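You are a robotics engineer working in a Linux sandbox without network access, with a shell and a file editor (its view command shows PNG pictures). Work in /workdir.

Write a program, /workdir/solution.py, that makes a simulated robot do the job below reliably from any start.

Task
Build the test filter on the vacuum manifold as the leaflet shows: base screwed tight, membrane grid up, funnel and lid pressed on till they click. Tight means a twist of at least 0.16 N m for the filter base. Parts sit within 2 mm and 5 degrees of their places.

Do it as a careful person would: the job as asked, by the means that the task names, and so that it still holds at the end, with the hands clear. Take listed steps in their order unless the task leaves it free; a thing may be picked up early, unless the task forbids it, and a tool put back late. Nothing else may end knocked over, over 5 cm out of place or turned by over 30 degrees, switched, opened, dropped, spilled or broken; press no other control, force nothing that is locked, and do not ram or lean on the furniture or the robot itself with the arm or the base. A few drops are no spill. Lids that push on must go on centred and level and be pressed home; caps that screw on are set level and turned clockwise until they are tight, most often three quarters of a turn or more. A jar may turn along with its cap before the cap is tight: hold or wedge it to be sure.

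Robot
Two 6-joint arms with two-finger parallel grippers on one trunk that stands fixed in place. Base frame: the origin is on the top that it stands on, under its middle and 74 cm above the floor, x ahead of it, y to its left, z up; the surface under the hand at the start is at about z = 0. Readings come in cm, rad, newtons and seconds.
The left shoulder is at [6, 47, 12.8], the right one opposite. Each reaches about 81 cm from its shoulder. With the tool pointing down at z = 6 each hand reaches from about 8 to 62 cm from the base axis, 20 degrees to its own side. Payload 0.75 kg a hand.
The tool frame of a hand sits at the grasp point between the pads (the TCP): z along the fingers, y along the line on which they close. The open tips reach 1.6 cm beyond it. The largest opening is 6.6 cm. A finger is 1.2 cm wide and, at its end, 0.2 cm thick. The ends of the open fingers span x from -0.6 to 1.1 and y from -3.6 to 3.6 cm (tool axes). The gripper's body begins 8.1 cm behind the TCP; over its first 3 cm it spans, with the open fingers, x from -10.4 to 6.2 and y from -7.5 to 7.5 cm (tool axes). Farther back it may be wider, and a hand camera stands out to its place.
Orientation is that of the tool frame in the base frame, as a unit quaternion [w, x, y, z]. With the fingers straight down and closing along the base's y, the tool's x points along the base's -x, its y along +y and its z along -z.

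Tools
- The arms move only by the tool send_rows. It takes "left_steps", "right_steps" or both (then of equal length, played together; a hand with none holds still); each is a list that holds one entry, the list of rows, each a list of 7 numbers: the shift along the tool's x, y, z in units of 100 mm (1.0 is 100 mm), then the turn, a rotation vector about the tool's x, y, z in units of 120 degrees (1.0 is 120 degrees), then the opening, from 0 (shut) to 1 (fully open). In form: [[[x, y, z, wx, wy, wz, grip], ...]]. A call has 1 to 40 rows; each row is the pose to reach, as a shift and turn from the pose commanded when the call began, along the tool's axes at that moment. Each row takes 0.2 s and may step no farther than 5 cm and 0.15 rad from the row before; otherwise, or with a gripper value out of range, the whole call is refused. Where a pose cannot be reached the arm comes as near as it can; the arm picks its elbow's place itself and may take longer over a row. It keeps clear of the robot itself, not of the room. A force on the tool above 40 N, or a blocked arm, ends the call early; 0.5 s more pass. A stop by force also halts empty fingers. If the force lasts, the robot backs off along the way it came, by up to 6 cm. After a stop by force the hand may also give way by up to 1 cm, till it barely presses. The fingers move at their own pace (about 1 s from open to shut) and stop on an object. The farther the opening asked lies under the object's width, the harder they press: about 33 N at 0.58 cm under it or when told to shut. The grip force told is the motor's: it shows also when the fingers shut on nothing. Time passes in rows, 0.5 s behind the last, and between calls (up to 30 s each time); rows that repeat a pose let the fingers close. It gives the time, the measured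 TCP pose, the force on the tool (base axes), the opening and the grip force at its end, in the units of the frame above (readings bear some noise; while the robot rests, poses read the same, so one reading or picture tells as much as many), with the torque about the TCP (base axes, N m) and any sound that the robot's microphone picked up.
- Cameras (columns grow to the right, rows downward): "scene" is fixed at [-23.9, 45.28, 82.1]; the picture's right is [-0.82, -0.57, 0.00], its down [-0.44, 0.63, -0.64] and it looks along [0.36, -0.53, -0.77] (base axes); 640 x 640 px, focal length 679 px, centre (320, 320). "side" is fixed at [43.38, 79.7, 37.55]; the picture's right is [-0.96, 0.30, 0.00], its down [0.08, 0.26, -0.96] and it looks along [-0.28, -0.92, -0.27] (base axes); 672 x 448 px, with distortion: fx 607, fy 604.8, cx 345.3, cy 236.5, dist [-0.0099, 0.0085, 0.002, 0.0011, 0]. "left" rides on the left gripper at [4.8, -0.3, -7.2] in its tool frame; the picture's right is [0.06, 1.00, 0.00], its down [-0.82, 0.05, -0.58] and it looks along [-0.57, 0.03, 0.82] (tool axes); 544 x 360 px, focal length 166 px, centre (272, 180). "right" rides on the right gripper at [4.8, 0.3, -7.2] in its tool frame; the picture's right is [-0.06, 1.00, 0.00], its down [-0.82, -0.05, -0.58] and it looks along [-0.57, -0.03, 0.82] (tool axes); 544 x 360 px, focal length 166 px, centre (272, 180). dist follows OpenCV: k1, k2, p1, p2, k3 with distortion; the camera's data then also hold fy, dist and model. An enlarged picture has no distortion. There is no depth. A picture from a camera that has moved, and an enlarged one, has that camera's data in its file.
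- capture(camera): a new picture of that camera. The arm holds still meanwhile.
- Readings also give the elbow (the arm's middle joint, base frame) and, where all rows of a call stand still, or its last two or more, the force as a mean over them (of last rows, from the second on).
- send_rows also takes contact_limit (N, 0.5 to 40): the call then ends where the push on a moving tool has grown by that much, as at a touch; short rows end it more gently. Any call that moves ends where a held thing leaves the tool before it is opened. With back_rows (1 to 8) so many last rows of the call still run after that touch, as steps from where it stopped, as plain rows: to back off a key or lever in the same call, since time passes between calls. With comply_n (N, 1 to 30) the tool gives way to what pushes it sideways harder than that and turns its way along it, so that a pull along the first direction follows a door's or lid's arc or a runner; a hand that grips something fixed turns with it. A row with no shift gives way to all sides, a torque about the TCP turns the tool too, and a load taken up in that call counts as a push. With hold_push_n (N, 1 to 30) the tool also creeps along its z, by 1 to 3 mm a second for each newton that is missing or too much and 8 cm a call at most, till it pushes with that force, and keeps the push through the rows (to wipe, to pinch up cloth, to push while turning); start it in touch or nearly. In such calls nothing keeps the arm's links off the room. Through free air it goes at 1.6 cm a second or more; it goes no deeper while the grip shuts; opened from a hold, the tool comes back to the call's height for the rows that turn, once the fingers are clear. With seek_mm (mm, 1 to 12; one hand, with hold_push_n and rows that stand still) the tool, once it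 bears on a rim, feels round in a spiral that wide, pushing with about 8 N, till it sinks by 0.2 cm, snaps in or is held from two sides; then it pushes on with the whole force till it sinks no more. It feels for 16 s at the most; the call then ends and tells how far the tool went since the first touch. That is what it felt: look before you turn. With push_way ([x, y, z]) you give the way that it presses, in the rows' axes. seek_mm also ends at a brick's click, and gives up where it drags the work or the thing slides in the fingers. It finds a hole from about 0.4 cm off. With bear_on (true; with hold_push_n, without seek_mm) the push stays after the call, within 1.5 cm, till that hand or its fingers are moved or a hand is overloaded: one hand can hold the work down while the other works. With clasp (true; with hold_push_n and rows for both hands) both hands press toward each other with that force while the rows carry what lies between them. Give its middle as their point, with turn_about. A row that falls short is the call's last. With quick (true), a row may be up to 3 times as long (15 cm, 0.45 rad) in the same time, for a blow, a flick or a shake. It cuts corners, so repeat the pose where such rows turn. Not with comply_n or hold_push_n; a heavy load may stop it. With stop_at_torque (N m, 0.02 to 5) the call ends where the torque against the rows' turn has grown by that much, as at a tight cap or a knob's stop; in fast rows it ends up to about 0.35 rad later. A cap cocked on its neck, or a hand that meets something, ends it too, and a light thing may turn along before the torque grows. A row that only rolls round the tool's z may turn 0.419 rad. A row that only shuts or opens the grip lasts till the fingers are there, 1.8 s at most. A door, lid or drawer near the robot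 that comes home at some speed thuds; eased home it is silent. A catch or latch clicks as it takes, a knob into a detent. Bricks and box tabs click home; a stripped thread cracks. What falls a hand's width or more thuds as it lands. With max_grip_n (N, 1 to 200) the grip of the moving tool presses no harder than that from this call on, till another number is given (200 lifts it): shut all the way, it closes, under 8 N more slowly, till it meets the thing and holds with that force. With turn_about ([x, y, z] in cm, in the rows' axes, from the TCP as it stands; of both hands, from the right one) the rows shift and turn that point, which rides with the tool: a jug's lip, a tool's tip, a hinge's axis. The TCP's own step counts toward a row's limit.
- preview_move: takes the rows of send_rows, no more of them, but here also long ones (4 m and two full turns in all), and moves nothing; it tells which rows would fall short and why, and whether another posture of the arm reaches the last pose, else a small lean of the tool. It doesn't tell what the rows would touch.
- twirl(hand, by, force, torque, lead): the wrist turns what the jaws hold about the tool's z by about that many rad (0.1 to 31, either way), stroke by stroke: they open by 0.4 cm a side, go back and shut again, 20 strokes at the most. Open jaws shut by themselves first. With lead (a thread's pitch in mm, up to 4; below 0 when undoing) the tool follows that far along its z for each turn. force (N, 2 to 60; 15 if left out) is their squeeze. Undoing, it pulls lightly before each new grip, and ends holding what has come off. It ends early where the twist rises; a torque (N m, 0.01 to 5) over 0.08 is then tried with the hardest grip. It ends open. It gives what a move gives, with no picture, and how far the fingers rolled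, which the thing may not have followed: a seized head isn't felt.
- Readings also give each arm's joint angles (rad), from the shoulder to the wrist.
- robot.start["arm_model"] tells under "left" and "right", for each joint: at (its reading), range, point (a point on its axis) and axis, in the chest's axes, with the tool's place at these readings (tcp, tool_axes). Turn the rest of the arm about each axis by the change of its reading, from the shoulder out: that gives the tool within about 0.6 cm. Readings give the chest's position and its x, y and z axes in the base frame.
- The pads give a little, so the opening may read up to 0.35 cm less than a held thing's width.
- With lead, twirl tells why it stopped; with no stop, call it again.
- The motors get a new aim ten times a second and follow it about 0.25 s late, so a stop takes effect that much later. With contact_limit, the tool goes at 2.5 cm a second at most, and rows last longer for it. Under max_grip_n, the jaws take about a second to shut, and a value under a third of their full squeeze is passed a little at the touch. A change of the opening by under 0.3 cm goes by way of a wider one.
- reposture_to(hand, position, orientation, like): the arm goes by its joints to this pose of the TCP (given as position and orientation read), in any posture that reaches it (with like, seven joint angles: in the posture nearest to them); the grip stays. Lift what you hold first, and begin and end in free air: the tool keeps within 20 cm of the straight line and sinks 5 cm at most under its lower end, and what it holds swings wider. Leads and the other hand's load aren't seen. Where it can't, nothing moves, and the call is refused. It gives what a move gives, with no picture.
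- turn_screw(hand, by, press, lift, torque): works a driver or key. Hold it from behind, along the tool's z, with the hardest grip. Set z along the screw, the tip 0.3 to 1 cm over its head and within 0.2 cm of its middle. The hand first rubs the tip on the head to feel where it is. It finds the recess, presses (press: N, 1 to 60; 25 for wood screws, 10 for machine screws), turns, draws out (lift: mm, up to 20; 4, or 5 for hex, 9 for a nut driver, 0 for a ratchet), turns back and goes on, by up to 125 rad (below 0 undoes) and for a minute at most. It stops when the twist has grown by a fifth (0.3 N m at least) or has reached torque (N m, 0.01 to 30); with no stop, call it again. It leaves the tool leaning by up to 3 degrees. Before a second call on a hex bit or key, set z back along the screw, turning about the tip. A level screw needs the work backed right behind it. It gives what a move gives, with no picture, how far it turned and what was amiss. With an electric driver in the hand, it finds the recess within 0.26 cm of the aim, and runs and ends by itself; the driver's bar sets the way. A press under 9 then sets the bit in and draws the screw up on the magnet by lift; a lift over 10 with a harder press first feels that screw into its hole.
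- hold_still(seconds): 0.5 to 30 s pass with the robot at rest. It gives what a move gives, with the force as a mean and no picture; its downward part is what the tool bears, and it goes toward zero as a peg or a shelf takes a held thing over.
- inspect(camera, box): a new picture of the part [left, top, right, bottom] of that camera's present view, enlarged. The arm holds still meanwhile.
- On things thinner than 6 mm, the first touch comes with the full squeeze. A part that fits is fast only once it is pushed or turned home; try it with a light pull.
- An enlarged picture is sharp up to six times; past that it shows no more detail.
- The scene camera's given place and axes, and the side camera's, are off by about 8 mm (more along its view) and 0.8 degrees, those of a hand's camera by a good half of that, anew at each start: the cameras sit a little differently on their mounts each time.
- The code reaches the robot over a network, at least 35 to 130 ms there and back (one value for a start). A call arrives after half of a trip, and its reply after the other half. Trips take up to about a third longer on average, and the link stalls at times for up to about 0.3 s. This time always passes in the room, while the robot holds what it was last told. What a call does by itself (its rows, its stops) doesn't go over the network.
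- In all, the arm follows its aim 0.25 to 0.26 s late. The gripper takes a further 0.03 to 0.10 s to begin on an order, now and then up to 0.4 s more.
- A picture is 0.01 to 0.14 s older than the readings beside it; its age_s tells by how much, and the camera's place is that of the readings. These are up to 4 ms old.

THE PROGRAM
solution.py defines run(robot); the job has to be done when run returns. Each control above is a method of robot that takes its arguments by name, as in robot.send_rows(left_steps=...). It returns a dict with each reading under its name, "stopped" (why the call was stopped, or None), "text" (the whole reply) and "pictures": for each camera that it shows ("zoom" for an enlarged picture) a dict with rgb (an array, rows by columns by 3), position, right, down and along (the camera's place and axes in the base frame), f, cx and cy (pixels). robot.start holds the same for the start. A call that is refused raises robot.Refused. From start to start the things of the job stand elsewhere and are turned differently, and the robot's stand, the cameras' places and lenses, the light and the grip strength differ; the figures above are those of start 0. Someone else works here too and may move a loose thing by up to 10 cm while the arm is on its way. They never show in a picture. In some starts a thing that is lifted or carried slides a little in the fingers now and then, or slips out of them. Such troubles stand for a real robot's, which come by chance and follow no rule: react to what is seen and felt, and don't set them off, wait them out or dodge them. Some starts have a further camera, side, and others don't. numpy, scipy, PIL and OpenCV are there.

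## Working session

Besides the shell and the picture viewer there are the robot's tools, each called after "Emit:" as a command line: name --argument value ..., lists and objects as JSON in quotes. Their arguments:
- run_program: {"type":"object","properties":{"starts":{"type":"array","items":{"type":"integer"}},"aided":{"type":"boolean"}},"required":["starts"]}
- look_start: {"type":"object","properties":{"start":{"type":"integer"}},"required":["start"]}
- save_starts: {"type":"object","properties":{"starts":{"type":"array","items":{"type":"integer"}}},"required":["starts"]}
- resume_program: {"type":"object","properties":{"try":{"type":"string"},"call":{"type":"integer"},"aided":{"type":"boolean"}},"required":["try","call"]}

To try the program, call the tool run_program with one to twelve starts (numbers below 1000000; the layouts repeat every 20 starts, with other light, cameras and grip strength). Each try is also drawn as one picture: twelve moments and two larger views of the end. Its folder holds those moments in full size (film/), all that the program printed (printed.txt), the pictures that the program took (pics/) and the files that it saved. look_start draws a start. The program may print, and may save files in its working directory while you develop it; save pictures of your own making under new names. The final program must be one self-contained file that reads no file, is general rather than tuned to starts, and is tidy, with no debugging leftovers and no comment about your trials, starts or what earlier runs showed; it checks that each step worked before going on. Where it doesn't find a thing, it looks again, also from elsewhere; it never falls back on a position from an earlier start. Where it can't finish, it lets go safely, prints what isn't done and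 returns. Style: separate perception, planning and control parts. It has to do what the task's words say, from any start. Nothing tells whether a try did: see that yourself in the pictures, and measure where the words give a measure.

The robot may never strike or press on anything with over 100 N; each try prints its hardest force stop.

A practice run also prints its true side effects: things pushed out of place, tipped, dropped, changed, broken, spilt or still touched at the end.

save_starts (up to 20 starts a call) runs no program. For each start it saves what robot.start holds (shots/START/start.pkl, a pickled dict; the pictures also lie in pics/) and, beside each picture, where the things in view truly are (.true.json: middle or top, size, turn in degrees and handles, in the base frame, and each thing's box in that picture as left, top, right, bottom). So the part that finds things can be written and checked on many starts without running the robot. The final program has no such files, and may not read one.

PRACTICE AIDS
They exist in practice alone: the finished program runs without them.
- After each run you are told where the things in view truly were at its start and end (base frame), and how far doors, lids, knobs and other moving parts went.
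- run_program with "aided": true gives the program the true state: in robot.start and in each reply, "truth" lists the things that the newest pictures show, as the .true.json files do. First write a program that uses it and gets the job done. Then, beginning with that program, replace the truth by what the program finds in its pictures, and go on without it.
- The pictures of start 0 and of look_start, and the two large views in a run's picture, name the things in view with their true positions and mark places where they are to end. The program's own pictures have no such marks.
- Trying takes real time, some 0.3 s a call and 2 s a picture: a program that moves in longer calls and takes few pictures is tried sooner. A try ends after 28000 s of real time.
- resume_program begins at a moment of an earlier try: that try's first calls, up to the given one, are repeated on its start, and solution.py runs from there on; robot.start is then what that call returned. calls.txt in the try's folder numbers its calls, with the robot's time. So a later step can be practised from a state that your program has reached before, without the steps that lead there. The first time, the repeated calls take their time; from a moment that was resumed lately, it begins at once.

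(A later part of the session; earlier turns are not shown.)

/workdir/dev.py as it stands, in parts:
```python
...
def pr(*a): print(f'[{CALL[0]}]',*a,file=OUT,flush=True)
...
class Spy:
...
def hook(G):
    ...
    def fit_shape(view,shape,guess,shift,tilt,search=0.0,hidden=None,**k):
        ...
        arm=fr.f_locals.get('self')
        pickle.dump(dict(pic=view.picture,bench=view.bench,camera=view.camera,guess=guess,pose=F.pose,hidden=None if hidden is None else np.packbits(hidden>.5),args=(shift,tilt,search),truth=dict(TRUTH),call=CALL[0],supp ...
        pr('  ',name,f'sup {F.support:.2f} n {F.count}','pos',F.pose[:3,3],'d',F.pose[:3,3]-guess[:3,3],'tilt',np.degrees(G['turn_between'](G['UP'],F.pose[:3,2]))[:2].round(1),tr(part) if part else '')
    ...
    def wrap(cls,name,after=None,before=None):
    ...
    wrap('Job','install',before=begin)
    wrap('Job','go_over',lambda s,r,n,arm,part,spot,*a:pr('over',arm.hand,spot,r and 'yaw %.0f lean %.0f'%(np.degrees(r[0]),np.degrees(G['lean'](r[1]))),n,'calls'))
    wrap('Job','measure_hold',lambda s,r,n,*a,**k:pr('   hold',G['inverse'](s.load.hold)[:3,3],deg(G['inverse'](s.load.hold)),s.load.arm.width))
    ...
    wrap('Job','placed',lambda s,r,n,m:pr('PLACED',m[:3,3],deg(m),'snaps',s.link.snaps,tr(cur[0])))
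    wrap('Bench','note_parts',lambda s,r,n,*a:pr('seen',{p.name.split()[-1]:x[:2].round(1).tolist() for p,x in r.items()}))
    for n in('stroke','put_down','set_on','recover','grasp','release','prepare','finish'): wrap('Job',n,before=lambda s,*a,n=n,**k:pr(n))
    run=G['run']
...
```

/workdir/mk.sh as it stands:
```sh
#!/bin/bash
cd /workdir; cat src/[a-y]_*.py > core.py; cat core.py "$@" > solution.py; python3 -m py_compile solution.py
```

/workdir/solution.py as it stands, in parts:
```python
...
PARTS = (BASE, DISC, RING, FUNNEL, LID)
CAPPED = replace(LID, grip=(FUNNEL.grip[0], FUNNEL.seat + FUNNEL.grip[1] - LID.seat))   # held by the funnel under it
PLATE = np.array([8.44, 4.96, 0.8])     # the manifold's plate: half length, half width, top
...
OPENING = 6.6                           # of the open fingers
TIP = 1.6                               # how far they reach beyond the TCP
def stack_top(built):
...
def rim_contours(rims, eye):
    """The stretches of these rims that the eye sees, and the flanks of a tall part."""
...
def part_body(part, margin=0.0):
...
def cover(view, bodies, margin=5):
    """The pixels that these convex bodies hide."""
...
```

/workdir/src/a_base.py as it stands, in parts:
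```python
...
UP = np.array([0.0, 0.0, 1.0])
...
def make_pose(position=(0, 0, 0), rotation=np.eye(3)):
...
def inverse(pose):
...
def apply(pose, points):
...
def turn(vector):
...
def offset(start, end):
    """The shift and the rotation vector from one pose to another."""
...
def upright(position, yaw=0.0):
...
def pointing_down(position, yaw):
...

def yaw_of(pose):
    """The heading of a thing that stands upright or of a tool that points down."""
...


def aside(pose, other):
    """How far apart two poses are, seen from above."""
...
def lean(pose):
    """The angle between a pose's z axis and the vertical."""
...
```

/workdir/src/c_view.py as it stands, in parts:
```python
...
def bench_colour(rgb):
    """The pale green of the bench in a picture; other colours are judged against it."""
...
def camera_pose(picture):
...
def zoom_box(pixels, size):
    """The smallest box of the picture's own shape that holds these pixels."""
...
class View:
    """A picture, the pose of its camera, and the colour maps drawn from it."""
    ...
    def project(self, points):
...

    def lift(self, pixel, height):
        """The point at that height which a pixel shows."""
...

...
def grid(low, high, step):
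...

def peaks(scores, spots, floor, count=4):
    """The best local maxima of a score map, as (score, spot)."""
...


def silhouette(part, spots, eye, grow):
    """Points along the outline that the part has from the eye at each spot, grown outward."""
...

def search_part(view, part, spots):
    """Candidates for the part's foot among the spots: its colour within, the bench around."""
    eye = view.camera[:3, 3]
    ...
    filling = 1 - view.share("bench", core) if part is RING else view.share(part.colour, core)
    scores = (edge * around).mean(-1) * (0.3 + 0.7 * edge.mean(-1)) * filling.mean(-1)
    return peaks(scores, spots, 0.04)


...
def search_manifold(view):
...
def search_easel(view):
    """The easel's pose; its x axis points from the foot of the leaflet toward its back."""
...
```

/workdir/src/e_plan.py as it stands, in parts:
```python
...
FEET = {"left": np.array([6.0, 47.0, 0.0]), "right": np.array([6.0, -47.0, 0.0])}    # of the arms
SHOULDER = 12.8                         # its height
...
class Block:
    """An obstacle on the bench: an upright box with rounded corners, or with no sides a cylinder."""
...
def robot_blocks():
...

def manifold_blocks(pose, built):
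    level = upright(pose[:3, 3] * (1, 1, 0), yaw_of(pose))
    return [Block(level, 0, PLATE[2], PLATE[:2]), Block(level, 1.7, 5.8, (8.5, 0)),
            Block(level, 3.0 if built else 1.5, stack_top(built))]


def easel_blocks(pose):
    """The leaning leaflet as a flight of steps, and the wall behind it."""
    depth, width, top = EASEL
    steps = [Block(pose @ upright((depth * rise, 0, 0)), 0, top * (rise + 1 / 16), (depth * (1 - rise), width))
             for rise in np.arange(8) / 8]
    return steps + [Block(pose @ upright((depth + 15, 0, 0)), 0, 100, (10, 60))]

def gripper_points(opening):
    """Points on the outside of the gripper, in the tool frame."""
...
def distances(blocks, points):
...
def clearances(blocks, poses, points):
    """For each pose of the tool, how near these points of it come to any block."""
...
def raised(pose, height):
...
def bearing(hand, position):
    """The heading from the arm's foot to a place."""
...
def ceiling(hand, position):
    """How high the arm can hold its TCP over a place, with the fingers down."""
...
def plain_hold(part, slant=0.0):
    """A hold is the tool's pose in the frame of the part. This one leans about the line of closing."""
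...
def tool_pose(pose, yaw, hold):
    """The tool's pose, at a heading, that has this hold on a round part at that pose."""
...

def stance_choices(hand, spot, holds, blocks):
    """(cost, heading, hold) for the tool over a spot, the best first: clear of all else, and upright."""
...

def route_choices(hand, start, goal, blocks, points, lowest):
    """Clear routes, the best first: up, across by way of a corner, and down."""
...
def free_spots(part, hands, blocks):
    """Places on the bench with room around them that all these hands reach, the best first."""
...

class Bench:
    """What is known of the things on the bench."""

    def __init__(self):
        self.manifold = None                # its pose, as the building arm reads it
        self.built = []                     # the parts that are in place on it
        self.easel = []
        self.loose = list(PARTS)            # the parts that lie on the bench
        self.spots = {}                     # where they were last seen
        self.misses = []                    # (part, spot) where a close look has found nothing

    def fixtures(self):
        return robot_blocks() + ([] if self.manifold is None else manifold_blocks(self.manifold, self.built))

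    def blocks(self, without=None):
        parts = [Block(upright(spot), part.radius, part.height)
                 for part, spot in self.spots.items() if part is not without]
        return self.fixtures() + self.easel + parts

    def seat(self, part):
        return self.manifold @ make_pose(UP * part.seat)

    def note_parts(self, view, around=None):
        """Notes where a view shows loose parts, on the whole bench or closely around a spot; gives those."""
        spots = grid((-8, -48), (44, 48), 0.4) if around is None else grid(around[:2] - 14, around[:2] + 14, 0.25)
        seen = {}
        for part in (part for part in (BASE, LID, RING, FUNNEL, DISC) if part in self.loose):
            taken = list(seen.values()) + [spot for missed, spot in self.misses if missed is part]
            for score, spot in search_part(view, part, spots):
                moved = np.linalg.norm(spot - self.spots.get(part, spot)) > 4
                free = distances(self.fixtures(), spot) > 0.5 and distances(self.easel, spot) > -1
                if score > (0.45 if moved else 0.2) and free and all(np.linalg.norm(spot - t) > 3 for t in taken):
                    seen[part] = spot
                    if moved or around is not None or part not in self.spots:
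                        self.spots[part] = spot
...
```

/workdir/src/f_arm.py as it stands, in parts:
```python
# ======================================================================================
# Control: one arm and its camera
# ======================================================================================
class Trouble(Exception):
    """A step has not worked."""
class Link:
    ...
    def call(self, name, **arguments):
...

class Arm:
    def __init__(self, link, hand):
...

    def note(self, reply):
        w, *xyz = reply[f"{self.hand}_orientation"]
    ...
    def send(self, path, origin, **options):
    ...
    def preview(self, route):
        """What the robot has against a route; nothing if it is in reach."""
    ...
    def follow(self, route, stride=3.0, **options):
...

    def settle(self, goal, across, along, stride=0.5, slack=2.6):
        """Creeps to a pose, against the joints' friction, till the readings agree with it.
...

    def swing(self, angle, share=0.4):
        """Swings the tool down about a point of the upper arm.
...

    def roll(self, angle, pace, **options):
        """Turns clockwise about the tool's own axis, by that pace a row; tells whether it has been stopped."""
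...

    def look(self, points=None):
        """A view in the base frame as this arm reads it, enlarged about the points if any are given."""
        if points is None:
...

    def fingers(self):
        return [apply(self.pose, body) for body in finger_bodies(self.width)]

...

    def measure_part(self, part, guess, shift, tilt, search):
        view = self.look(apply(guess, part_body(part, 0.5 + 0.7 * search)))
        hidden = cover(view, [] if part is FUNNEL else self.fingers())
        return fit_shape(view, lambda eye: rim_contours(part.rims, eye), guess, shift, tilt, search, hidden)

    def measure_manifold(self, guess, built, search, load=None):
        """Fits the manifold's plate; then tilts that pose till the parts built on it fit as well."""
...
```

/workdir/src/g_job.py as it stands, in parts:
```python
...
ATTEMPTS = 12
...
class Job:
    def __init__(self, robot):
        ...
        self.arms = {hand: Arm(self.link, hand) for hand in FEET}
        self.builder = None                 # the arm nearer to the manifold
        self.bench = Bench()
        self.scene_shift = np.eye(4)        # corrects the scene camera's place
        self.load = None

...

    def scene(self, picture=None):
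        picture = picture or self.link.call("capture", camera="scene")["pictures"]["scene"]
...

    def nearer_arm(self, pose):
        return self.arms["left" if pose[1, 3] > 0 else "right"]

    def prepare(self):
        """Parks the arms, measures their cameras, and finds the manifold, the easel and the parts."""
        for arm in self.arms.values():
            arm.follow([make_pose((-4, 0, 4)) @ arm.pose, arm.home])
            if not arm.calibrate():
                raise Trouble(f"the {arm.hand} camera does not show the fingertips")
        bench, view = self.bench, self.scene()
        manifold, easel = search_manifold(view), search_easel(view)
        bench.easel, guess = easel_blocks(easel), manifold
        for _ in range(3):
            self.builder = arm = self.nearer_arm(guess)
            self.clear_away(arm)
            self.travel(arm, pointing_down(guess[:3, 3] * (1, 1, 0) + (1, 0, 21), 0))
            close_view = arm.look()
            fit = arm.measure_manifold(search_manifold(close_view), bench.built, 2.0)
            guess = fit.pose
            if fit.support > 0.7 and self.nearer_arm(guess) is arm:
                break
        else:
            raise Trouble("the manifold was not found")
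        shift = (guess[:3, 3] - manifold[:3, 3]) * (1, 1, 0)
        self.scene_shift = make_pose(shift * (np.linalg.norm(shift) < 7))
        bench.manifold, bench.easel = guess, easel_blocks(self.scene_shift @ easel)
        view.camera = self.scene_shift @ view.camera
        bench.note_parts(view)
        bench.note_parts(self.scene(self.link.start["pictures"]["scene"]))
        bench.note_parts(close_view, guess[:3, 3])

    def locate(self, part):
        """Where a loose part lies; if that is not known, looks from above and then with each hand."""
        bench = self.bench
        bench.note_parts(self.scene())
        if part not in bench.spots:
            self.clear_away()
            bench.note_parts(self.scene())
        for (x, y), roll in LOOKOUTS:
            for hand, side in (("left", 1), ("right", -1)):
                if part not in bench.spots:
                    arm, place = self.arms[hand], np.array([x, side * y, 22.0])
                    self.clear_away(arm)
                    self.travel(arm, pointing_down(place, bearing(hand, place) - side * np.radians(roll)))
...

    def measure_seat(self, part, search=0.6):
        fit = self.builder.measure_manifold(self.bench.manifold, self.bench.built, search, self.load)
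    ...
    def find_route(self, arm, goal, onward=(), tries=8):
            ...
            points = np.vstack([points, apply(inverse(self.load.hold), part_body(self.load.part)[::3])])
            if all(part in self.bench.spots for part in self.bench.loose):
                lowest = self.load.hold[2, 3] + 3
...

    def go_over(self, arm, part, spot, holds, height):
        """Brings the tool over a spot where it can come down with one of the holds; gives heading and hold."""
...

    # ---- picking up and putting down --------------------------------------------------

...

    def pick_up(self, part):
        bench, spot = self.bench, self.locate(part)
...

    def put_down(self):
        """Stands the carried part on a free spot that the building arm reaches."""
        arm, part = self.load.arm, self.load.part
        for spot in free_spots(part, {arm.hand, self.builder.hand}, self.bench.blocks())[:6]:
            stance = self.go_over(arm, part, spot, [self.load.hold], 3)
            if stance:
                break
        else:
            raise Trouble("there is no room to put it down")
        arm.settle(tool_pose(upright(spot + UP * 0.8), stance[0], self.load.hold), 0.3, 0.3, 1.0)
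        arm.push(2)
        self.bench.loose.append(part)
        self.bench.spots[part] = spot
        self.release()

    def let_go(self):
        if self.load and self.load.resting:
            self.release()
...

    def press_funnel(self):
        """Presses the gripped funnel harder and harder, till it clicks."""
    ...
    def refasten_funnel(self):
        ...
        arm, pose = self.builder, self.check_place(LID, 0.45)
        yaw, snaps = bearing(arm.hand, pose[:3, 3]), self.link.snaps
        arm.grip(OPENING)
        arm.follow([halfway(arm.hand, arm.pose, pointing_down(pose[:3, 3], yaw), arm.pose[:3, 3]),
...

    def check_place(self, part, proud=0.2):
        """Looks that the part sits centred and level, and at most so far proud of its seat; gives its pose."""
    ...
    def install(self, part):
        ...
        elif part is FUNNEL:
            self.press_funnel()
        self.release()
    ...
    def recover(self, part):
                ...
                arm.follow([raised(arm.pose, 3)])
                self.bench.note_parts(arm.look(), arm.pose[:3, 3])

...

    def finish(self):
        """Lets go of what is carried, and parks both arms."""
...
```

```bash
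cd /workdir; cat > t_jnt.py <<'E'
import re,glob,numpy as np,ast
np.set_printoptions(precision=2,suppress=True,linewidth=170)
for f in sorted(glob.glob('runs/024_start*/log.txt')):
    rows=[]
    for l in open(f,errors='ignore'):
        if 'JNT' in l:
            h=l.split()[2]; L=[ast.literal_eval(x) for x in re.findall(r'\[[^\]]*\]',l)[1:]]
            q,p,e,F,T=[np.array(x,float) for x in L[:5]]; S=L[5]
            sh=np.array([6,47 if h=='left' else -47,12.8]); r=(p-sh)*(1,1,0); r/=np.linalg.norm(r); ax=np.cross([0,0,1],r); w=p+(0,0,20)
            tau=[ax@(np.cross((p-o)/100,F)+T) for o in(sh,e,w)]
            sw=l.split()[5] if l.split()[3]=='s' else 'back'
            rows.append((sw,q[[1,3,5]],tau,(p-sh)@r,p[2],F@r,F[2],S))
        if 'EXP press' in l:
            if 'knob' in l and f.split('/')[1][-2:] in('48','50','45'):
                print(f[5:16],l.strip())
                for sw,q,tau,R,z,Fr,Fz,S in rows: print('  ',sw,((q-rows[0][1])*1000).round(),np.array(tau),'dR %.2f dz %.2f Fr %.1f Fz %.1f'%(R-rows[0][3],z-rows[0][4],Fr,Fz),S)
            rows=[]
E
python3 t_jnt.py | head -80
```

```text
024_start45 [686] EXP press knob 0.4 first=False sw=0.064 df=10.9 ['|'] [10.7, 17.5]
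   0.000 [0. 0. 0.] [-1.73 -1.82 -0.32] dR 0.00 dz 0.00 Fr 3.0 Fz 5.3 []
   0.008 [ 0. 10. -7.] [-1.05 -1.01 -0.23] dR -0.06 dz -0.32 Fr 1.2 Fz 2.7 []
   0.016 [ 4. 12. -7.] [-1.64 -1.76 -0.37] dR -0.01 dz -0.52 Fr 2.9 Fz 4.9 []
   0.024 [  7.  21. -11.] [-3.02 -2.48 -0.21] dR -0.07 dz -0.90 Fr 2.0 Fz 7.8 []
   0.032 [  7.  21. -11.] [-2.56 -0.71  0.65] dR -0.09 dz -0.91 Fr -4.6 Fz 4.3 []
   0.040 [  7.  21. -11.] [-5.06 -4.32 -0.52] dR -0.09 dz -0.92 Fr 3.9 Fz 13.1 []
   0.048 [  7.  21. -11.] [-5.36 -2.98  0.42] dR -0.09 dz -0.92 Fr -3.0 Fz 11.3 []
   0.056 [  7.  21. -11.] [-6.19 -3.26  0.61] dR -0.09 dz -0.92 Fr -4.2 Fz 12.8 []
   0.064 [ 7. 21. -9.] [-8.12 -5.99 -0.49] dR -0.10 dz -0.93 Fr 1.7 Fz 18.7 []
   back [-10. -14.  -7.] [ 2.26  1.42 -0.25] dR 0.26 dz 0.92 Fr 0.5 Fz -5.4 ['|']
024_start45 [931] EXP press knob 0.4 first=False sw=0.048 df=13.7 ['|'] [10.7, 17.5]
   0.000 [0. 0. 0.] [-1.51 -1.99 -0.6 ] dR 0.00 dz 0.00 Fr 4.3 Fz 5.1 []
   0.008 [ 0. 10. -5.] [-0.41  0.56  0.54] dR -0.03 dz -0.34 Fr -3.7 Fz -0.4 []
   0.016 [ 6. 10. -4.] [-1.04 -0.42  0.44] dR -0.05 dz -0.53 Fr -0.9 Fz 2.8 []
   0.024 [ 9. 12. -4.] [-1.82 -1.03  0.24] dR -0.03 dz -0.77 Fr -0.8 Fz 4.2 []
   0.032 [11. 12. -4.] [-3.73 -3.35 -0.46] dR -0.01 dz -0.88 Fr 3.7 Fz 10.0 []
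   0.040 [11. 12. -5.] [-5.45 -3.87 -0.07] dR 0.01 dz -0.89 Fr 0.8 Fz 12.9 []
   0.048 [11. 12. -5.] [-7.42 -6.1  -0.89] dR 0.00 dz -0.89 Fr 4.3 Fz 17.9 []
   back [-15. -14.  -2.] [1.92 1.41 0.23] dR 0.13 dz 1.05 Fr -0.1 Fz -3.9 ['|']
024_start48 [559] EXP press knob 0.4 first=True sw=0.080 df=9.0 ['snap', '|'] [10.7, 17.5]
   0.000 [0. 0. 0.] [-1.36 -2.53 -1.19] dR 0.00 dz 0.00 Fr 7.1 Fz 5.2 []
   0.008 [ 0.  0. -4.] [-0.67 -1.19 -0.54] dR 0.03 dz -0.04 Fr 3.3 Fz 2.5 []
   0.016 [ 0.  7. -4.] [-1.49 -1.89 -0.58] dR -0.07 dz -0.21 Fr 4.0 Fz 4.8 []
   0.024 [ 1. 11. -4.] [-0.21  1.06  0.83] dR -0.12 dz -0.34 Fr -5.3 Fz -1.2 []
   0.032 [ 1. 12. -2.] [-1.2  -1.16 -0.17] dR -0.21 dz -0.41 Fr 1.7 Fz 3.5 []
   0.040 [ 7. 12. -2.] [-0.74  0.07  0.48] dR -0.13 dz -0.67 Fr -2.4 Fz 1.2 []
   0.048 [12. 12. -2.] [-1.82 -0.4   0.63] dR -0.10 dz -0.86 Fr -3.4 Fz 3.3 []
   0.056 [12. 12. -2.] [-3.14 -1.72  0.17] dR -0.11 dz -0.87 Fr -1.7 Fz 6.4 []
   0.064 [14. 12.  1.] [-3.4  -0.62  1.18] dR -0.17 dz -0.93 Fr -7.3 Fz 5.7 []
   0.072 [14. 12.  3.] [-5.6  -3.96 -0.07] dR -0.18 dz -0.94 Fr 1.3 Fz 13.5 []
   0.080 [17.  9.  5.] [-4.9  -1.48  1.29] dR -0.16 dz -0.98 Fr -7.8 Fz 9.0 ['snap']
   back [-28. -21.  -4.] [ 1.9  1.  -0.3] dR 0.11 dz 1.83 Fr 1.2 Fz -4.1 ['snap', '|']
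024_start48 [834] EXP press knob 0.4 first=False sw=0.056 df=12.5 ['|'] [10.7, 17.5]
   0.000 [0. 0. 0.] [-0.88 -1.61 -0.67] dR 0.00 dz 0.00 Fr 4.7 Fz 3.7 []
   0.008 [  0.  18. -12.] [-0.98 -2.1  -1.06] dR -0.03 dz -0.51 Fr 6.4 Fz 4.1 []
   0.016 [  0.  18. -10.] [0.25 1.77 1.16] dR -0.09 dz -0.54 Fr -7.2 Fz -2.7 []
   0.024 [ 0. 18. -7.] [-1.37 -0.77  0.14] dR -0.14 dz -0.54 Fr -0.6 Fz 3.1 []
   0.032 [ 5. 18. -5.] [-0.52  0.23  0.46] dR -0.13 dz -0.76 Fr -2.5 Fz 0.6 []
   0.040 [ 7. 21. -5.] [-1.21 -1.14 -0.17] dR -0.18 dz -0.98 Fr 1.7 Fz 3.5 []
   0.048 [ 8. 23. -5.] [-2.93 -2.08  0.01] dR -0.18 dz -1.09 Fr 0.9 Fz 7.3 []
   0.056 [ 8. 23. -5.] [-6.22 -5.46 -0.97] dR -0.19 dz -1.10 Fr 6.1 Fz 16.0 []
   back [-30. -10.  -7.] [ 1.94  1.21 -0.31] dR 0.02 dz 1.60 Fr 0.2 Fz -5.0 ['|']
024_start50 [743] EXP press knob 0.4 first=True sw=0.048 df=15.0 ['snap', '|', 'pop'] [10.7, 17.5]
   0.000 [0. 0. 0.] [-1.14 -1.38 -0.52] dR 0.00 dz 0.00 Fr 2.4 Fz 3.1 []
   0.008 [ 2. 11. -5.] [-1.83 -1.53 -0.2 ] dR -0.07 dz -0.30 Fr 1.3 Fz 4.6 []
   0.016 [ 5. 11. -5.] [-1.8  -1.56 -0.19] dR -0.04 dz -0.54 Fr 1.5 Fz 4.7 []
   0.024 [12. 18. -7.] [-0.82 -0.13  0.18] dR -0.07 dz -0.98 Fr -2.1 Fz 0.9 []
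   0.032 [12. 19. -7.] [-2.33 -2.42 -0.58] dR -0.12 dz -1.10 Fr 3.8 Fz 6.5 []
   0.040 [12. 19. -5.] [-3.36 -1.53  0.43] dR -0.13 dz -1.12 Fr -3.4 Fz 6.4 []
   0.048 [12. 23. -8.] [-5.08 -4.71 -0.95] dR -0.11 dz -1.20 Fr 5.6 Fz 13.1 ['snap']
   back [-16.  -9.  -3.] [2.43 1.85 0.12] dR 0.01 dz 0.99 Fr -0.7 Fz -5.8 ['snap', '|', 'pop']
024_start50 [1104] EXP press knob 0.4 first=False sw=0.056 df=11.6 ['|'] [10.7, 17.5]
   0.000 [0. 0. 0.] [-1.47 -3.08 -1.6 ] dR 0.00 dz 0.00 Fr 9.0 Fz 5.8 []
   0.008 [ 0.  7. -7.] [-0.69 -1.57 -0.96] dR -0.03 dz -0.20 Fr 4.5 Fz 2.4 []
   0.016 [ 0. 14. -7.] [-1.12 -2.34 -1.17] dR -0.12 dz -0.38 Fr 6.9 Fz 4.5 []
   0.024 [ 0. 16. -9.] [-1.2  -2.01 -0.84] dR -0.12 dz -0.43 Fr 5.3 Fz 4.4 []
   0.032 [ 0. 16. -7.] [-1.54 -1.18 -0.25] dR -0.16 dz -0.46 Fr 0.4 Fz 3.2 []
   0.040 [  0.  25. -10.] [-3.16 -2.79 -0.57] dR -0.27 dz -0.74 Fr 2.8 Fz 7.8 []
   0.048 [ 0. 25. -9.] [-2.68 -1.    0.47] dR -0.30 dz -0.74 Fr -3.6 Fz 4.8 []
   0.056 [ 0. 26. -9.] [-6.14 -5.69 -1.15] dR -0.29 dz -0.75 Fr 6.8 Fz 16.0 []
   back [-31.  -8.  -9.] [2.64 2.1  0.33] dR -0.04 dz 1.64 Fr -1.0 Fz -6.0 ['|']
```

```bash
cd /workdir; cat t_fall.py exp6.py t_pic.py; python3 - <<'E'
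import pickle
d=pickle.load(open('tmp/fallen.pk','rb')); print(type(d),len(d)); x=d[0]
print([ (type(a), list(a.keys()) if isinstance(a,dict) else a if not hasattr(a,'shape') else a.shape) for a in (x if not isinstance(x,dict) else x.values())])
E
ls runs/023_start0 | tail -20; grep -ah EXP runs/023*/log.txt | cut -c1-140 | head -40
```

```text
import glob,re,ast,json,numpy as np,cv2,pickle
from t_pic import *
cases=[]
for d in sorted(glob.glob('runs/023_*')):
    L=open(d+'/log.txt',errors='ignore').read().split('\n')
    # hand picture directly followed by scene picture, last ones before each fallen entry
    fs=sorted(glob.glob(d+'/pics/*.png')); zoom=[f for f in fs if 'zoom' in f]; nf=0
    for l in L:
        m=re.search(r' f(\d\d\d)_',l)
        if m: nf=int(m.group(1))
        if "'tilt'" in l:
            t=ast.literal_eval(l[l.index('{'):]); i=fs.index(zoom[nf-1]); cases.append((t,fs[i+1],fs[i+2]))
pickle.dump(cases,open('tmp/fallen.pk','wb'))
cells=[]
for t,h,s in cases:
    if t['centre'][2]<0: continue
    for f in(h,s):
        p=pic(f); v=View(p,bench_colour(p['rgb'])); c=np.array(t['centre']); u=v.project(c); r=7*v.focal/np.linalg.norm(c-v.camera[:3,3])
        M=np.array([[100/r,0,100-100/r*u[0]],[0,100/r,100-100/r*u[1]]]); im=cv2.warpAffine(p['rgb'][:,:,::-1].copy(),M,(200,200),flags=cv2.INTER_CUBIC)
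        cv2.putText(im,f"{f[14:].replace('/pics/',' ')[:-4]} t{t['tilt']}",(2,12),0,.42,(0,0,255),1); cells.append(im)
while len(cells)%6: cells.append(0*im)
cv2.imwrite('tmp/m.png',np.vstack([np.hstack(cells[i:i+6]) for i in range(0,len(cells),6)]))
import sys; sys.path.insert(0,"/workdir")
def _exp():
    import dev,pickle
    def build(job):
        job.prepare(); rng=np.random.default_rng(int(abs(dev.TRUTH['lid']['yaw'])))
        for part in (LID,RING,DISC,BASE,FUNNEL):
            for rep in range(3):
                try:
                    job.pick_up(part); arm=job.load.arm
                    spot=free_spots(part,{arm.hand},job.bench.blocks())[0]
                    job.go_over(arm,part,spot,[job.load.hold],4)
                    h=min(rng.uniform(14,24),ceiling(arm.hand,spot))-arm.pose[2,3]; p=arm.pose; d=rng.normal(size=2); d=np.r_[d/np.linalg.norm(d),0]
                    if rep%2==0: path=[raised(p,z) for z in np.arange(2,h,2)]; k=len(path)-2
                    else:
                        path=[make_pose(-d*4*z/h)@raised(p,z) for z in np.linspace(1,h,10)]; path+=[make_pose(d*2*i)@path[-1] for i in(1,2,3,4)]; k=len(path)-4
                    st=arm.steps(path,p)
                    for r in st[arm.hand+'_steps'][0][k:]: r[6]=1.0
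                    arm.opening=1.0; arm.note(job.link.call('send_rows',**st)); job.load=None; job.bench.loose.append(part)
                    arm.send([arm.pose]*8,arm.pose); v=arm.look(); job.scene(); t=dev.TRUTH[part.name.split()[-1]]
                    dev.pr('EXP',part.name,rep,'h %.0f'%arm.pose[2,3],'from',spot[:2],'to',t['centre'],'tilt',t['tilt'])
                    job.bench.spots[part]=np.r_[t['centre'][:2],0]
                    if t['tilt']>10:
                        dev.pr(t); job.bench.loose.remove(part); break
                except Trouble as e: dev.pr('EXP trouble',part.name,e); job.recover(part)
    Job.build=build
_exp()
import json,numpy as np,sys
from PIL import Image
from core import *
np.set_printoptions(precision=2,suppress=True,linewidth=170)
def pic(f):
    j=json.load(open(f[:-4]+'.json')); j['rgb']=np.array(Image.open(f).convert('RGB')); return j
if __name__=='__main__':
    d='runs/021_start6/pics/'; b=bench_colour(pic(d+'006_right.png')['rgb']); print(b)
    for n in('017','029','070'):
        p=pic(d+n+'_right.png'); v=View(p,b); print(n,bench_colour(p['rgb']),search_part(v,BASE,grid((-8,-48),(44,48),.4))[:2])
        c=log_colours(v.rgb)-b; px=v.project(silhouette(BASE,np.array([4.9,-11.7,0]),v.camera[:3,3],-1.1)); r,bl,l=(v.sample(c[...,i],px) for i in range(3)); print((r-bl)[::3])
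<class 'list'> 13
[(<class 'dict'>, ['name', 'centre', 'size', 'yaw', 'tilt', 'foot_top_z']), (<class 'str'>, 'runs/023_start0/pics/403_right.png'), (<class 'str'>, 'runs/023_start0/pics/404_scene.png')]
f062_funnel_aim.jpg
f062_funnel_aim.pk
f063_funnel_aim.jpg
f063_funnel_aim.pk
f064_funnel_aim.jpg
f064_funnel_aim.pk
f065_funnel_aim.jpg
f065_funnel_aim.pk
f066_funnel_aim.jpg
f066_funnel_aim.pk
f067_funnel_aim.jpg
f067_funnel_aim.pk
f068_funnel_aim.jpg
f068_funnel_aim.pk
f069_funnel_measure_hold.jpg
f069_funnel_measure_hold.pk
film.png
log.txt
printed.txt
solution.py
[42] EXP vented lid 0 h 21 from [ 8. 12.] to [7.6, 11.7, 1.3] tilt 0
[72] EXP vented lid 1 h 17 from [ 8. 12.] to [4.2, 8.8, 1.3] tilt 0
[138] EXP vented lid 2 h 21 from [  8.  -19.5] to [8.6, -20.3, 1.3] tilt 0
[167] EXP membrane ring 0 h 16 from [ 18.5 -27. ] to [18.9, -28.0, 0.5] tilt 0
[201] EXP membrane ring 1 h 15 from [ 18.5 -25.5] to [22.0, -28.1, 0.5] tilt 0
[243] EXP membrane ring 2 h 18 from [ 18.5 -25.5] to [18.7, -28.2, 0.5] tilt 0
[275] EXP support disc 0 h 20 from [11. 15.] to [11.9, 14.1, 0.5] tilt 0
[304] EXP support disc 1 h 22 from [11. 15.] to [13.4, 12.0, 0.5] tilt 0
[333] EXP support disc 2 h 20 from [11. 15.] to [12.0, 13.2, 0.5] tilt 0
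[370] EXP filter base 0 h 21 from [ 30.5 -12. ] to [39.0, -25.5, 1.8] tilt 180
[432] EXP filter funnel 0 h 14 from [30.5  0. ] to [32.4, -6.5, 2.9] tilt 90
[50] EXP vented lid 0 h 20 from [27.5  0. ] to [27.6, 0.4, 1.3] tilt 0
[60] EXP trouble vented lid it is not seen clearly
[106] EXP vented lid 2 h 12 from [27.5  0. ] to [27.0, -0.7, 1.3] tilt 0
[135] EXP membrane ring 0 h 22 from [18.5 25.5] to [19.5, 25.2, 0.5] tilt 0
[167] EXP membrane ring 1 h 22 from [32.  22.5] to [30.8, 22.9, 0.5] tilt 0
[201] EXP membrane ring 2 h 20 from [32. 21.] to [32.3, 20.7, 0.5] tilt 0
[237] EXP support disc 0 h 14 from [18.5 25.5] to [18.4, 25.3, 0.5] tilt 0
[266] EXP support disc 1 h 20 from [18.5 27. ] to [19.1, 20.4, 0.5] tilt 0
[296] EXP support disc 2 h 16 from [18.5 27. ] to [19.4, 26.5, 0.5] tilt 0
[331] EXP filter base 0 h 13 from [24.5 12. ] to [124.4, -1.2, -71.5] tilt 65
[369] EXP filter funnel 0 h 14 from [21.5 -9. ] to [27.8, -8.7, 2.9] tilt 90
[41] EXP vented lid 0 h 21 from [26. 24.] to [22.5, 20.8, 1.3] tilt 0
[77] EXP vented lid 1 h 18 from [26. 24.] to [27.9, 21.1, 1.3] tilt 0
[111] EXP vented lid 2 h 19 from [27.5 22.5] to [27.1, 22.2, 1.3] tilt 0
[141] EXP membrane ring 0 h 15 from [ 11. -12.] to [11.2, -11.8, 0.5] tilt 0
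[171] EXP membrane ring 1 h 25 from [ 11. -12.] to [6.3, -13.1, 0.5] tilt 0
[205] EXP membrane ring 2 h 18 from [ 11. -12.] to [10.9, -11.9, 0.5] tilt 0
[244] EXP support disc 0 h 14 from [30.5 10.5] to [30.0, 10.0, 0.5] tilt 0
[289] EXP support disc 1 h 20 from [30.5 10.5] to [34.9, 13.2, 0.5] tilt 0
[342] EXP support disc 2 h 20 from [30.5 10.5] to [30.1, 10.2, 0.5] tilt 0
[387] EXP filter base 0 h 17 from [ 27.5 -10.5] to [19.4, -7.6, 2.0] tilt 176
[423] EXP filter funnel 0 h 22 from [12.5 22.5] to [11.9, 21.6, 3.8] tilt 0
[457] EXP filter funnel 1 h 21 from [12.5 22.5] to [3.1, 14.7, 3.8] tilt 180
[62] EXP vented lid 0 h 15 from [24.5 -7.5] to [24.9, -7.3, 1.3] tilt 0
[94] EXP vented lid 1 h 16 from [24.5 -7.5] to [20.0, -4.0, 1.3] tilt 0
[126] EXP trouble vented lid the robot has refused a call (the rows must be a list of 1 to 40 entries)
[160] EXP membrane ring 0 h 11 from [30.5 -3. ] to [30.4, -4.6, 1.8] tilt 34
[165] EXP trouble support disc it is not to be had where it was seen
[217] EXP support disc 1 h 14 from [ 15.5 -15. ] to [14.7, -9.8, 0.5] tilt 0
```

```bash
cd /workdir; cp -r src tmp/src_ctx7a; python3 - <<'E'
def sub(p,a,b,n=1):
    s=open(p).read(); assert s.count(a)>=1,(p,a); open(p,'w').write(s.replace(a,b) if n==0 else s.replace(a,b,n))
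def between(p,a,b,new):
    s=open(p).read(); i=s.index(a); j=s.index(b,i) if b else len(s); open(p,'w').write(s[:i]+new+s[j:])
# ---- view
p='src/c_view.py'
between(p,'def peaks(','def silhouette','''def peaks(scores, spots, floor):
    """The spots of a score map's local maxima, the best first."""
    found = (scores == maximum_filter(scores, 9)) & (scores > floor)
    return spots[found][np.argsort(-scores[found])]


''')
sub(p,'def search_part(view, part, spots):\n    """Candidates for the part\'s foot among the spots: its colour within, the bench around."""','def rate_spots(view, part, spots):\n    """How much each spot looks like the part\'s place: its colour within, the bench around."""')
sub(p,'''    scores = (edge * around).mean(-1) * (0.3 + 0.7 * edge.mean(-1)) * filling.mean(-1)
    return peaks(scores, spots, 0.04)
''','''    return (edge * around).mean(-1) * (0.3 + 0.7 * edge.mean(-1)) * filling.mean(-1)
''')
# ---- plan
p='src/e_plan.py'
between(p,'def manifold_blocks','def easel_blocks','''def manifold_blocks(pose, built):
    return [Block(pose, 0, PLATE[2], PLATE[:2]), Block(pose, 1.7, 5.8, (8.5, 0)),
            Block(pose, 3.0 if built else 1.5, stack_top(built))]


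def part_block(part, pose):
    body = apply(pose, part_body(part))
    middle = body.mean(0) * (1, 1, 0)
    return Block(upright(middle), np.hypot(*(body - middle)[:, :2].T).max(), body[:, 2].max())


''')
between(p,'def stance_choices','def route_choices','''def stance_room(pose, blocks):
    """How much room the open gripper has on its way down to a pose."""
    return clearances(blocks, [raised(pose, height) for height in (0, 4, 8)], gripper_points(OPENING)).min()


def stance_choices(hand, pose, holds, blocks, tried):
    """(heading, hold) for the tool on a part at that pose, the best first: clear of all else, upright, untried."""
    ahead, choices = bearing(hand, pose[:3, 3]), []
    for hold in holds:
        for roll in np.radians(np.arange(-150, 151, 15)):
            tool = tool_pose(pose, ahead + roll, hold)
            room = stance_room(tool, blocks)
            if room > 0.3:
                alike = sum(np.linalg.norm(offset(tool, other) * (0.1, 0.1, 0.1, 1, 1, 1)) < 0.4 for other in tried)
                choices.append((3 / min(room, 5.0) + 12 * lean(hold) + 0.5 * abs(roll) + 2 * alike, ahead + roll, hold))
    return [choice[1:] for choice in sorted(choices, key=lambda choice: choice[0])]


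''')
between(p,'class Bench:',None,'''class Bench:
    """What is known of the things on the bench."""

    def __init__(self):
        self.site = None                    # where the manifold stands
        self.manifold = None                # its pose, as the building arm reads it
        self.built = []                     # the parts that are in place on it
        self.easel = []
        self.loose = list(PARTS)            # the parts that lie on the bench
        self.poses = {}                     # how they were last seen
        self.misses = []                    # spots where a close look has not found the part that is sought
        self.tried = []                     # poses of the tool in which it has not been got hold of

    def fixtures(self):
        return robot_blocks() + ([] if self.site is None else manifold_blocks(self.site, self.built))

    def blocks(self, without=None):
        parts = [part_block(part, pose) for part, pose in self.poses.items() if part is not without]
        return self.fixtures() + self.easel + parts

    def seat(self, part):
        return self.manifold @ make_pose(UP * part.seat)

    def open_spots(self, around=None):
        """A grid over the whole bench or closely around a spot, and where on it a loose part may lie."""
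        spots = grid((-8, -48), (48, 48), 0.4) if around is None else grid(around[:2] - 14, around[:2] + 14, 0.25)
        blocks = robot_blocks() + [Block(upright(spot), 2.0, 1.0) for spot in self.misses]
        return spots, (distances(blocks, spots) > 0) & (distances(self.easel, spots + UP * 3) > -1.5)

    def strike_out(self, part):
        self.misses.append(self.poses.pop(part)[:3, 3])


''')
# ---- arm
p='src/f_arm.py'
sub(p,'# Control: one arm and its camera','# Control: the cameras and the arms')
between(p,'class Arm:','    def note(','''class Eye:
    """A camera, and the pose of what carries it."""

    def __init__(self, link, name, pose=np.eye(4)):
        picture = link.start["pictures"][name]
        self.link, self.name, self.pose = link, name, pose
        self.mount = inverse(pose) @ camera_pose(picture)       # where the robot says it sits on its carrier
        self.camera = self.mount                                # where it has been measured to sit
        self.bench = bench_colour(picture["rgb"])
        self.wide = View(picture, self.bench, np.eye(4))

    def look(self, points=None):
        """A view in the base frame, enlarged about the points if any are given."""
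        if points is None:
            picture = self.link.call("capture", camera=self.name)["pictures"][self.name]
        else:
            box = zoom_box(self.wide.project(apply(inverse(self.pose @ self.camera), points)), self.wide.size)
            picture = self.link.call("inspect", camera=self.name, box=box)["pictures"]["zoom"]
        self.pose = camera_pose(picture) @ inverse(self.mount)
        return View(picture, self.bench, self.pose @ self.camera)

    def fingers(self):
        return []

    def measure_part(self, part, guess, shift, tilt, search):
        view = self.look(apply(guess, part_body(part, 0.5 + 0.7 * search)))
        hidden = cover(view, [] if part is FUNNEL else self.fingers())
        return fit_shape(view, lambda eye: rim_contours(part.rims, eye), guess, shift, tilt, search, hidden)

    def identify(self, part, spot):
        """The part's pose, if a close look shows it at that spot."""
        fit = self.measure_part(part, upright(spot), (1.5, 1.5, 0.3), 0.05, 1.0)
        return fit.pose if fit.support > 0.55 and fit.count > 30 else None


class Arm(Eye):
    """An arm with the camera on its gripper. All poses are as this arm reads them."""

    def __init__(self, link, hand):
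        self.hand, self.opening = hand, 1.0
        self.note(link.start)
        super().__init__(link, hand, self.pose)
        self.home = pointing_down(FEET[hand] * (0, 0.9, 0) + (21, 0, 30), 0)

''')
between(p,'    def look(self, points=None):\n        """A view in the base frame as','    def fingers(self):\n        return [apply','')
between(p,'''    def measure_part(self, part, guess, shift, tilt, search):
        view = self.look(apply(guess, part_body(part, 0.5 + 0.7 * search)))
        hidden = cover(view, [] if part is FUNNEL else self.fingers())
        return fit_shape(view, lambda eye: rim_contours(part.rims, eye), guess, shift, tilt, search, hidden)

    def measure_manifold''','    def measure_manifold','')
sub(p,'stride=0.5, slack=2.6','stride=0.5, slack=3.5')
between(p,'    def swing(','    def roll(','''    def swing(self, angle):
        """Swings the tool down about a point of the upper arm.

        That loads shoulder and elbow as a force from straight below does, and leaves the wrist
        slack, so that what the fingers press on is not shoved sideways.
        """
        pivot = make_pose(0.6 * (FEET[self.hand] + UP * SHOULDER) + 0.4 * self.elbow)
        axis = turn(UP * bearing(self.hand, self.pose[:3, 3]))[:, 1]
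        angles = np.linspace(0, angle, int(abs(angle) / 0.02) + 2)[1:]
        self.send([pivot @ make_pose(rotation=turn(axis * a)) @ inverse(pivot) @ self.pose for a in angles], self.pose)

''')
# ---- job
p='src/g_job.py'
sub(p,'''        self.scene_shift = np.eye(4)        # corrects the scene camera's place
''','')
sub(p,'''        self.builder = None ''','''        self.scene = Eye(self.link, "scene")
        self.builder = None ''')
between(p,'    def scene(self','    def nearer_arm','')
between(p,'    def prepare(','    def measure_seat','''    def prepare(self):
        """Parks the arms, measures their cameras, and finds the manifold and the easel."""
        for arm in self.arms.values():
            arm.follow([make_pose((-4, 0, 4)) @ arm.pose, arm.home])
            if not arm.calibrate():
                raise Trouble(f"the {arm.hand} camera does not show the fingertips")
        bench, view = self.bench, self.scene.look()
        rough, easel = search_manifold(view), search_easel(view)
        bench.easel, site = easel_blocks(easel), rough
        for _ in range(3):
            self.builder = arm = self.nearer_arm(site)
            self.clear_away(arm)
            self.travel(arm, pointing_down(site[:3, 3] + (1, 0, 21), 0))
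            fit = arm.measure_manifold(search_manifold(arm.look()), bench.built, 2.0)
            site = levelled(fit.pose, arm.pose[2, 3])
            if fit.support > 0.7 and self.nearer_arm(site) is arm:
                break
        else:
            raise Trouble("the manifold was not found")
        shift = make_pose((site[:3, 3] - rough[:3, 3]) * (aside(site, rough) < 7))
        self.scene.camera = shift @ self.scene.mount
        bench.site, bench.manifold, bench.easel = site, fit.pose, easel_blocks(shift @ easel)
        self.survey(arm, around=site[:3, 3])

    def survey(self, eye, sought=None, around=None):
        """Notes the loose parts that a camera shows; tells whether the one sought is among them."""
        bench, view, seen = self.bench, eye.look(), []
        spots, free = bench.open_spots(around)
        for part in (part for part in (BASE, LID, RING, FUNNEL, DISC) if part in bench.loose):
            floor, count = (0.05, 6) if part is sought else (0.2, 1)
            for spot in peaks(rate_spots(view, part, spots) * free, spots, floor)[:count]:
                pose = eye.identify(part, spot)
                if pose is not None and all(aside(pose, bench.poses[other]) > 2 for other in seen):
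                    bench.poses[part] = pose
                    seen.append(part)
                    break
        return sought in seen

    def locate(self, part):
        """Looks for a loose part from above; if its place is still not known, with each hand."""
        bench = self.bench
        self.survey(self.scene, part)
        if part not in bench.poses:
            self.clear_away()
            self.survey(self.scene, part)
        for (x, y), roll in LOOKOUTS:
            for hand, side in (("left", 1), ("right", -1)):
                if part not in bench.poses:
                    arm, place = self.arms[hand], np.array([x, side * y, 22.0])
                    self.clear_away(arm)
                    self.travel(arm, pointing_down(place, bearing(hand, place) - side * np.radians(roll)))
                    self.survey(arm, part)
        if part not in bench.poses:
            bench.misses = []
            bench.loose.remove(part)
            raise Trouble("it was not found on the bench")

''')
sub(p,'part in self.bench.spots for part','part in self.bench.poses for part')
between(p,'    def go_over(','    # ---- picking','''    def go_over(self, arm, part, pose, holds, height):
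        """Brings the tool over a pose of a part, where it can come down with one of the holds; gives the stance."""
        self.clear_away(arm)
        for stance in stance_choices(arm.hand, pose, holds, self.bench.blocks(part), self.bench.tried):
            down = tool_pose(pose, *stance)
            above = raised(down, min(height, ceiling(arm.hand, pose[:3, 3]) + 1 - down[2, 3]))
            route = self.find_route(arm, above, [down, raised(down, -1.5)])
            if route:
                arm.follow(route, 2.0 if self.load else 3.5)
                return stance
        return None

''')
between(p,'    def pick_up(','    def lift(','''    def approach(self, part):
        """Brings an arm over a loose part, the building arm if it can; gives the arm and its stance."""
        bench, holds = self.bench, [plain_hold(part, slant) for slant in np.radians([0, 10, -10, 20, -20])]
        for arm in sorted(self.arms.values(), key=lambda arm: arm is not self.builder):
            for _ in range(4):
                before = bench.poses[part]
                if ceiling(arm.hand, before[:3, 3]) < part.height + 6:
                    break
                arm.grip(part.grip[0] + 2.4)
                stance = self.go_over(arm, part, before, holds, part.height - part.grip[1] + 6)
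                if stance is None:
                    break
                if not self.survey(arm, part, before[:3, 3]):
                    bench.strike_out(part)
                    raise Trouble("it is not where it was seen")
                down = tool_pose(bench.poses[part], *stance)
                if (aside(before, bench.poses[part]) < 2.5 and stance_room(down, bench.blocks(part)) > 0.3
                        and not arm.preview([down, raised(down, -1.5)])):
                    return arm, stance
        bench.strike_out(part)
        raise Trouble("neither arm gets at it")

    def pick_up(self, part):
        bench = self.bench
        self.locate(part)
        arm, stance = self.approach(part)
        bench.tried.append(tool_pose(bench.poses[part], *stance))
        self.grasp(arm, part, bench.poses[part], *stance)
        bench.loose.remove(part)
        del bench.poses[part]
        bench.misses, bench.tried = [], []
        self.lift(2)
        self.measure_hold()

''')
between(p,'    def put_down(','    def let_go','''    def put_down(self):
        """Stands the carried part on a free spot that the building arm reaches."""
        arm, part = self.load.arm, self.load.part
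        for spot in free_spots(part, {arm.hand, self.builder.hand}, self.bench.blocks())[:6]:
            stance = self.go_over(arm, part, upright(spot), [self.load.hold], 3)
            if stance:
                break
        else:
            raise Trouble("there is no room to put it down")
        down = tool_pose(upright(spot), *stance)
        arm.settle(raised(down, 1.2), 0.3, 0.3, 0.8)
        arm.settle(raised(down, -1.5), 0.3, 0.1, 0.3, 1.1)
        self.bench.loose.append(part)
        self.bench.poses[part] = self.load.pose
        self.release()

''')
between(p,'    def press_funnel(','    def check_place','''    def press_funnel(self, forces):
        """Presses the gripped funnel harder and harder, till it is heard to click."""
        for force in forces:
            if not self.link.funnel_fast:
                self.builder.push(force)

    def press_lid(self):
        """Presses on the lid's knob with the shut fingers, till it clicks."""
        arm, pose, clicks = self.builder, self.check_place(LID, 0.45), self.link.clicks
        arm.grip(0)
        arm.settle(tool_pose(pose, 0, pointing_down((0.1, 0, LID.height + TIP + 0.8), 0)), 0.1, 0.25)
        swung = 0.0
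        while self.link.clicks == clicks and arm.force[2] < 25 and swung < 0.2:
            arm.swing(0.014)
            swung += 0.014
        arm.swing(-swung - 0.08)
        arm.grip(OPENING)

    def refasten_funnel(self):
        """Grips the funnel under the lid and presses it home again."""
        arm, pose = self.builder, self.check_place(LID, 0.45)
        yaw = bearing(arm.hand, pose[:3, 3])
        arm.grip(OPENING)
        arm.follow([pointing_down(arm.pose[:3, 3], yaw)])
        self.grasp(arm, CAPPED, arm.measure_part(LID, pose, 0.7, 0.1, 1.2).pose, yaw, plain_hold(CAPPED))
        self.press_funnel(PUSHES[:4])
        self.release()

    def close_lid(self, lid):
        """Presses the lid on. That may tear the funnel loose, which is heard as a pop."""
        self.let_go()
        for press in (self.press_lid, self.refasten_funnel):
            if self.link.snaps < 2:
                press()
        self.check_place(lid)
        if self.link.snaps < 2:
            raise Trouble("it has not clicked")

''')
sub(p,'''    def press_funnel(self, forces):
        """Presses the gripped funnel harder and harder, till it is heard to click."""
        for force in forces:
            if not self.link.funnel_fast:
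''','''    def press_funnel(self, snaps):
        """Presses the gripped funnel harder and harder, till so many snap fits are fast."""
        for force in PUSHES:
            if self.link.snaps < snaps:
''')
sub(p,'self.press_funnel(PUSHES[:4])','self.press_funnel(snaps + 1)')
sub(p,'yaw = bearing(arm.hand, pose[:3, 3])\n        arm.grip(OPENING)','yaw, snaps = bearing(arm.hand, pose[:3, 3]), self.link.snaps\n        arm.grip(OPENING)')
sub(p,'self.press_funnel()','self.press_funnel(1)')
sub(p,'self.bench.note_parts(arm.look(), arm.pose[:3, 3])','self.survey(arm, part, arm.pose[:3, 3])')
between(p,'    def build(','    def finish','''    def persist(self, step, part):
        """Tries a step till it has worked; every third time it begins with empty hands."""
        for attempt in range(ATTEMPTS):
            try:
                if attempt % 3 == 0:
                    self.let_go()
                return step(part)
            except Trouble as trouble:
                print(f"{part.name}: {trouble}")
                self.recover(part)
        raise Trouble(f"the {part.name} could not be fitted")

    def build(self):
        self.prepare()
        for part in PARTS:
            self.persist(self.install, part)
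            if part is LID:
                self.persist(self.close_lid, part)
            self.bench.built.append(part)

''')
p='src/a_base.py'
sub(p,'def yaw_of(','''def levelled(pose, height):
    """Where a thing stands upright on the bench that seems to lean, as seen by a hand at that height.

    An arm misreads its tilt, so all that it sees is turned about the hand.
    """
    return upright((pose[:3, 3] + pose[:3, 2] * (height - pose[2, 3])) * (1, 1, 0), yaw_of(pose))


def yaw_of(''')
# dev
p='dev.py'
sub(p,"lambda s,r,n,arm,part,spot,*a:pr('over',arm.hand,spot,","lambda s,r,n,arm,part,spot,*a:pr('over',arm.hand,spot[:3,3],")
sub(p,"    wrap('Bench','note_parts',lambda s,r,n,*a:pr('seen',{p.name.split()[-1]:x[:2].round(1).tolist() for p,x in r.items()}))\n",
"    wrap('Job','survey',lambda s,r,n,eye,*a,**k:pr('seen',eye.name,r,n,{p.name.split()[-1]:x[:2,3].round(1).tolist() for p,x in s.bench.poses.items()}))\n    wrap('Job','prepare',lambda s,r,n:pr('SITE',s.bench.site[:2,3],s.bench.manifold[:2,3],'shift',(s.scene.camera-s.scene.mount)[:2,3]))\n")
sub(p,"'release','prepare','finish'","'release','press_lid','refasten_funnel','finish'")
sub(p,"hand=getattr(arm,'hand',None)","hand=getattr(arm,'name',None)")
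E
cat > exp8.py <<'E'
import sys; sys.path.insert(0,"/workdir")
def _exp():
    import dev,pickle
    def probe(job,eye,n):
        view=eye.look(); spots,free=job.bench.open_spots()
        pickle.dump(dict(pic=view.picture,bench=view.bench,camera=view.camera,truth=dict(dev.TRUTH)),open(f'w{dev.CALL[0]:03d}_{eye.name}.pk','wb'))
        for part in PARTS:
            sc=rate_spots(view,part,spots)*free; t=dev.TRUTH.get(part.name.split()[-1]); t=np.array(t['centre'][:2]) if t else np.array([99,99])
            for k,spot in enumerate(peaks(sc,spots,0.05)[:n]):
                s=sc[np.all(spots==spot,axis=-1)][0]
                fit=eye.measure_part(part,upright(spot),(1.5,1.5,0.3),0.05,1.0)
                dev.pr('EXP',eye.name,part.name.split()[-1],k,'score %.2f sup %.2f n %d dist %.1f f %d'%(s,fit.support,fit.count,np.linalg.norm(fit.pose[:2,3]-t),dev.N[0]),spot[:2])
    def build(job):
        job.prepare(); job.clear_away(); probe(job,job.scene,4)
        k=int(abs(dev.TRUTH['base']['yaw'])) if 'base' in dev.TRUTH else 0
        for j,(hand,side) in enumerate((("left", 1), ("right", -1))):
            (x,y),roll=LOOKOUTS[(k+j)%4]
            arm, place = job.arms[hand], np.array([x, side * y, 22.0]); job.clear_away(arm)
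            job.travel(arm, pointing_down(place, bearing(hand, place) - side * np.radians(roll))); probe(job,arm,2)
    Job.build=build
_exp()
E
./mk.sh exp8.py hooks.py;  cd /tmp/sm 2>/dev/null || mkdir -p /tmp/sm; cd /tmp/sm && python3 -c "import runpy; runpy.run_path('/workdir/solution.py')"
```

```text
(no output)
```

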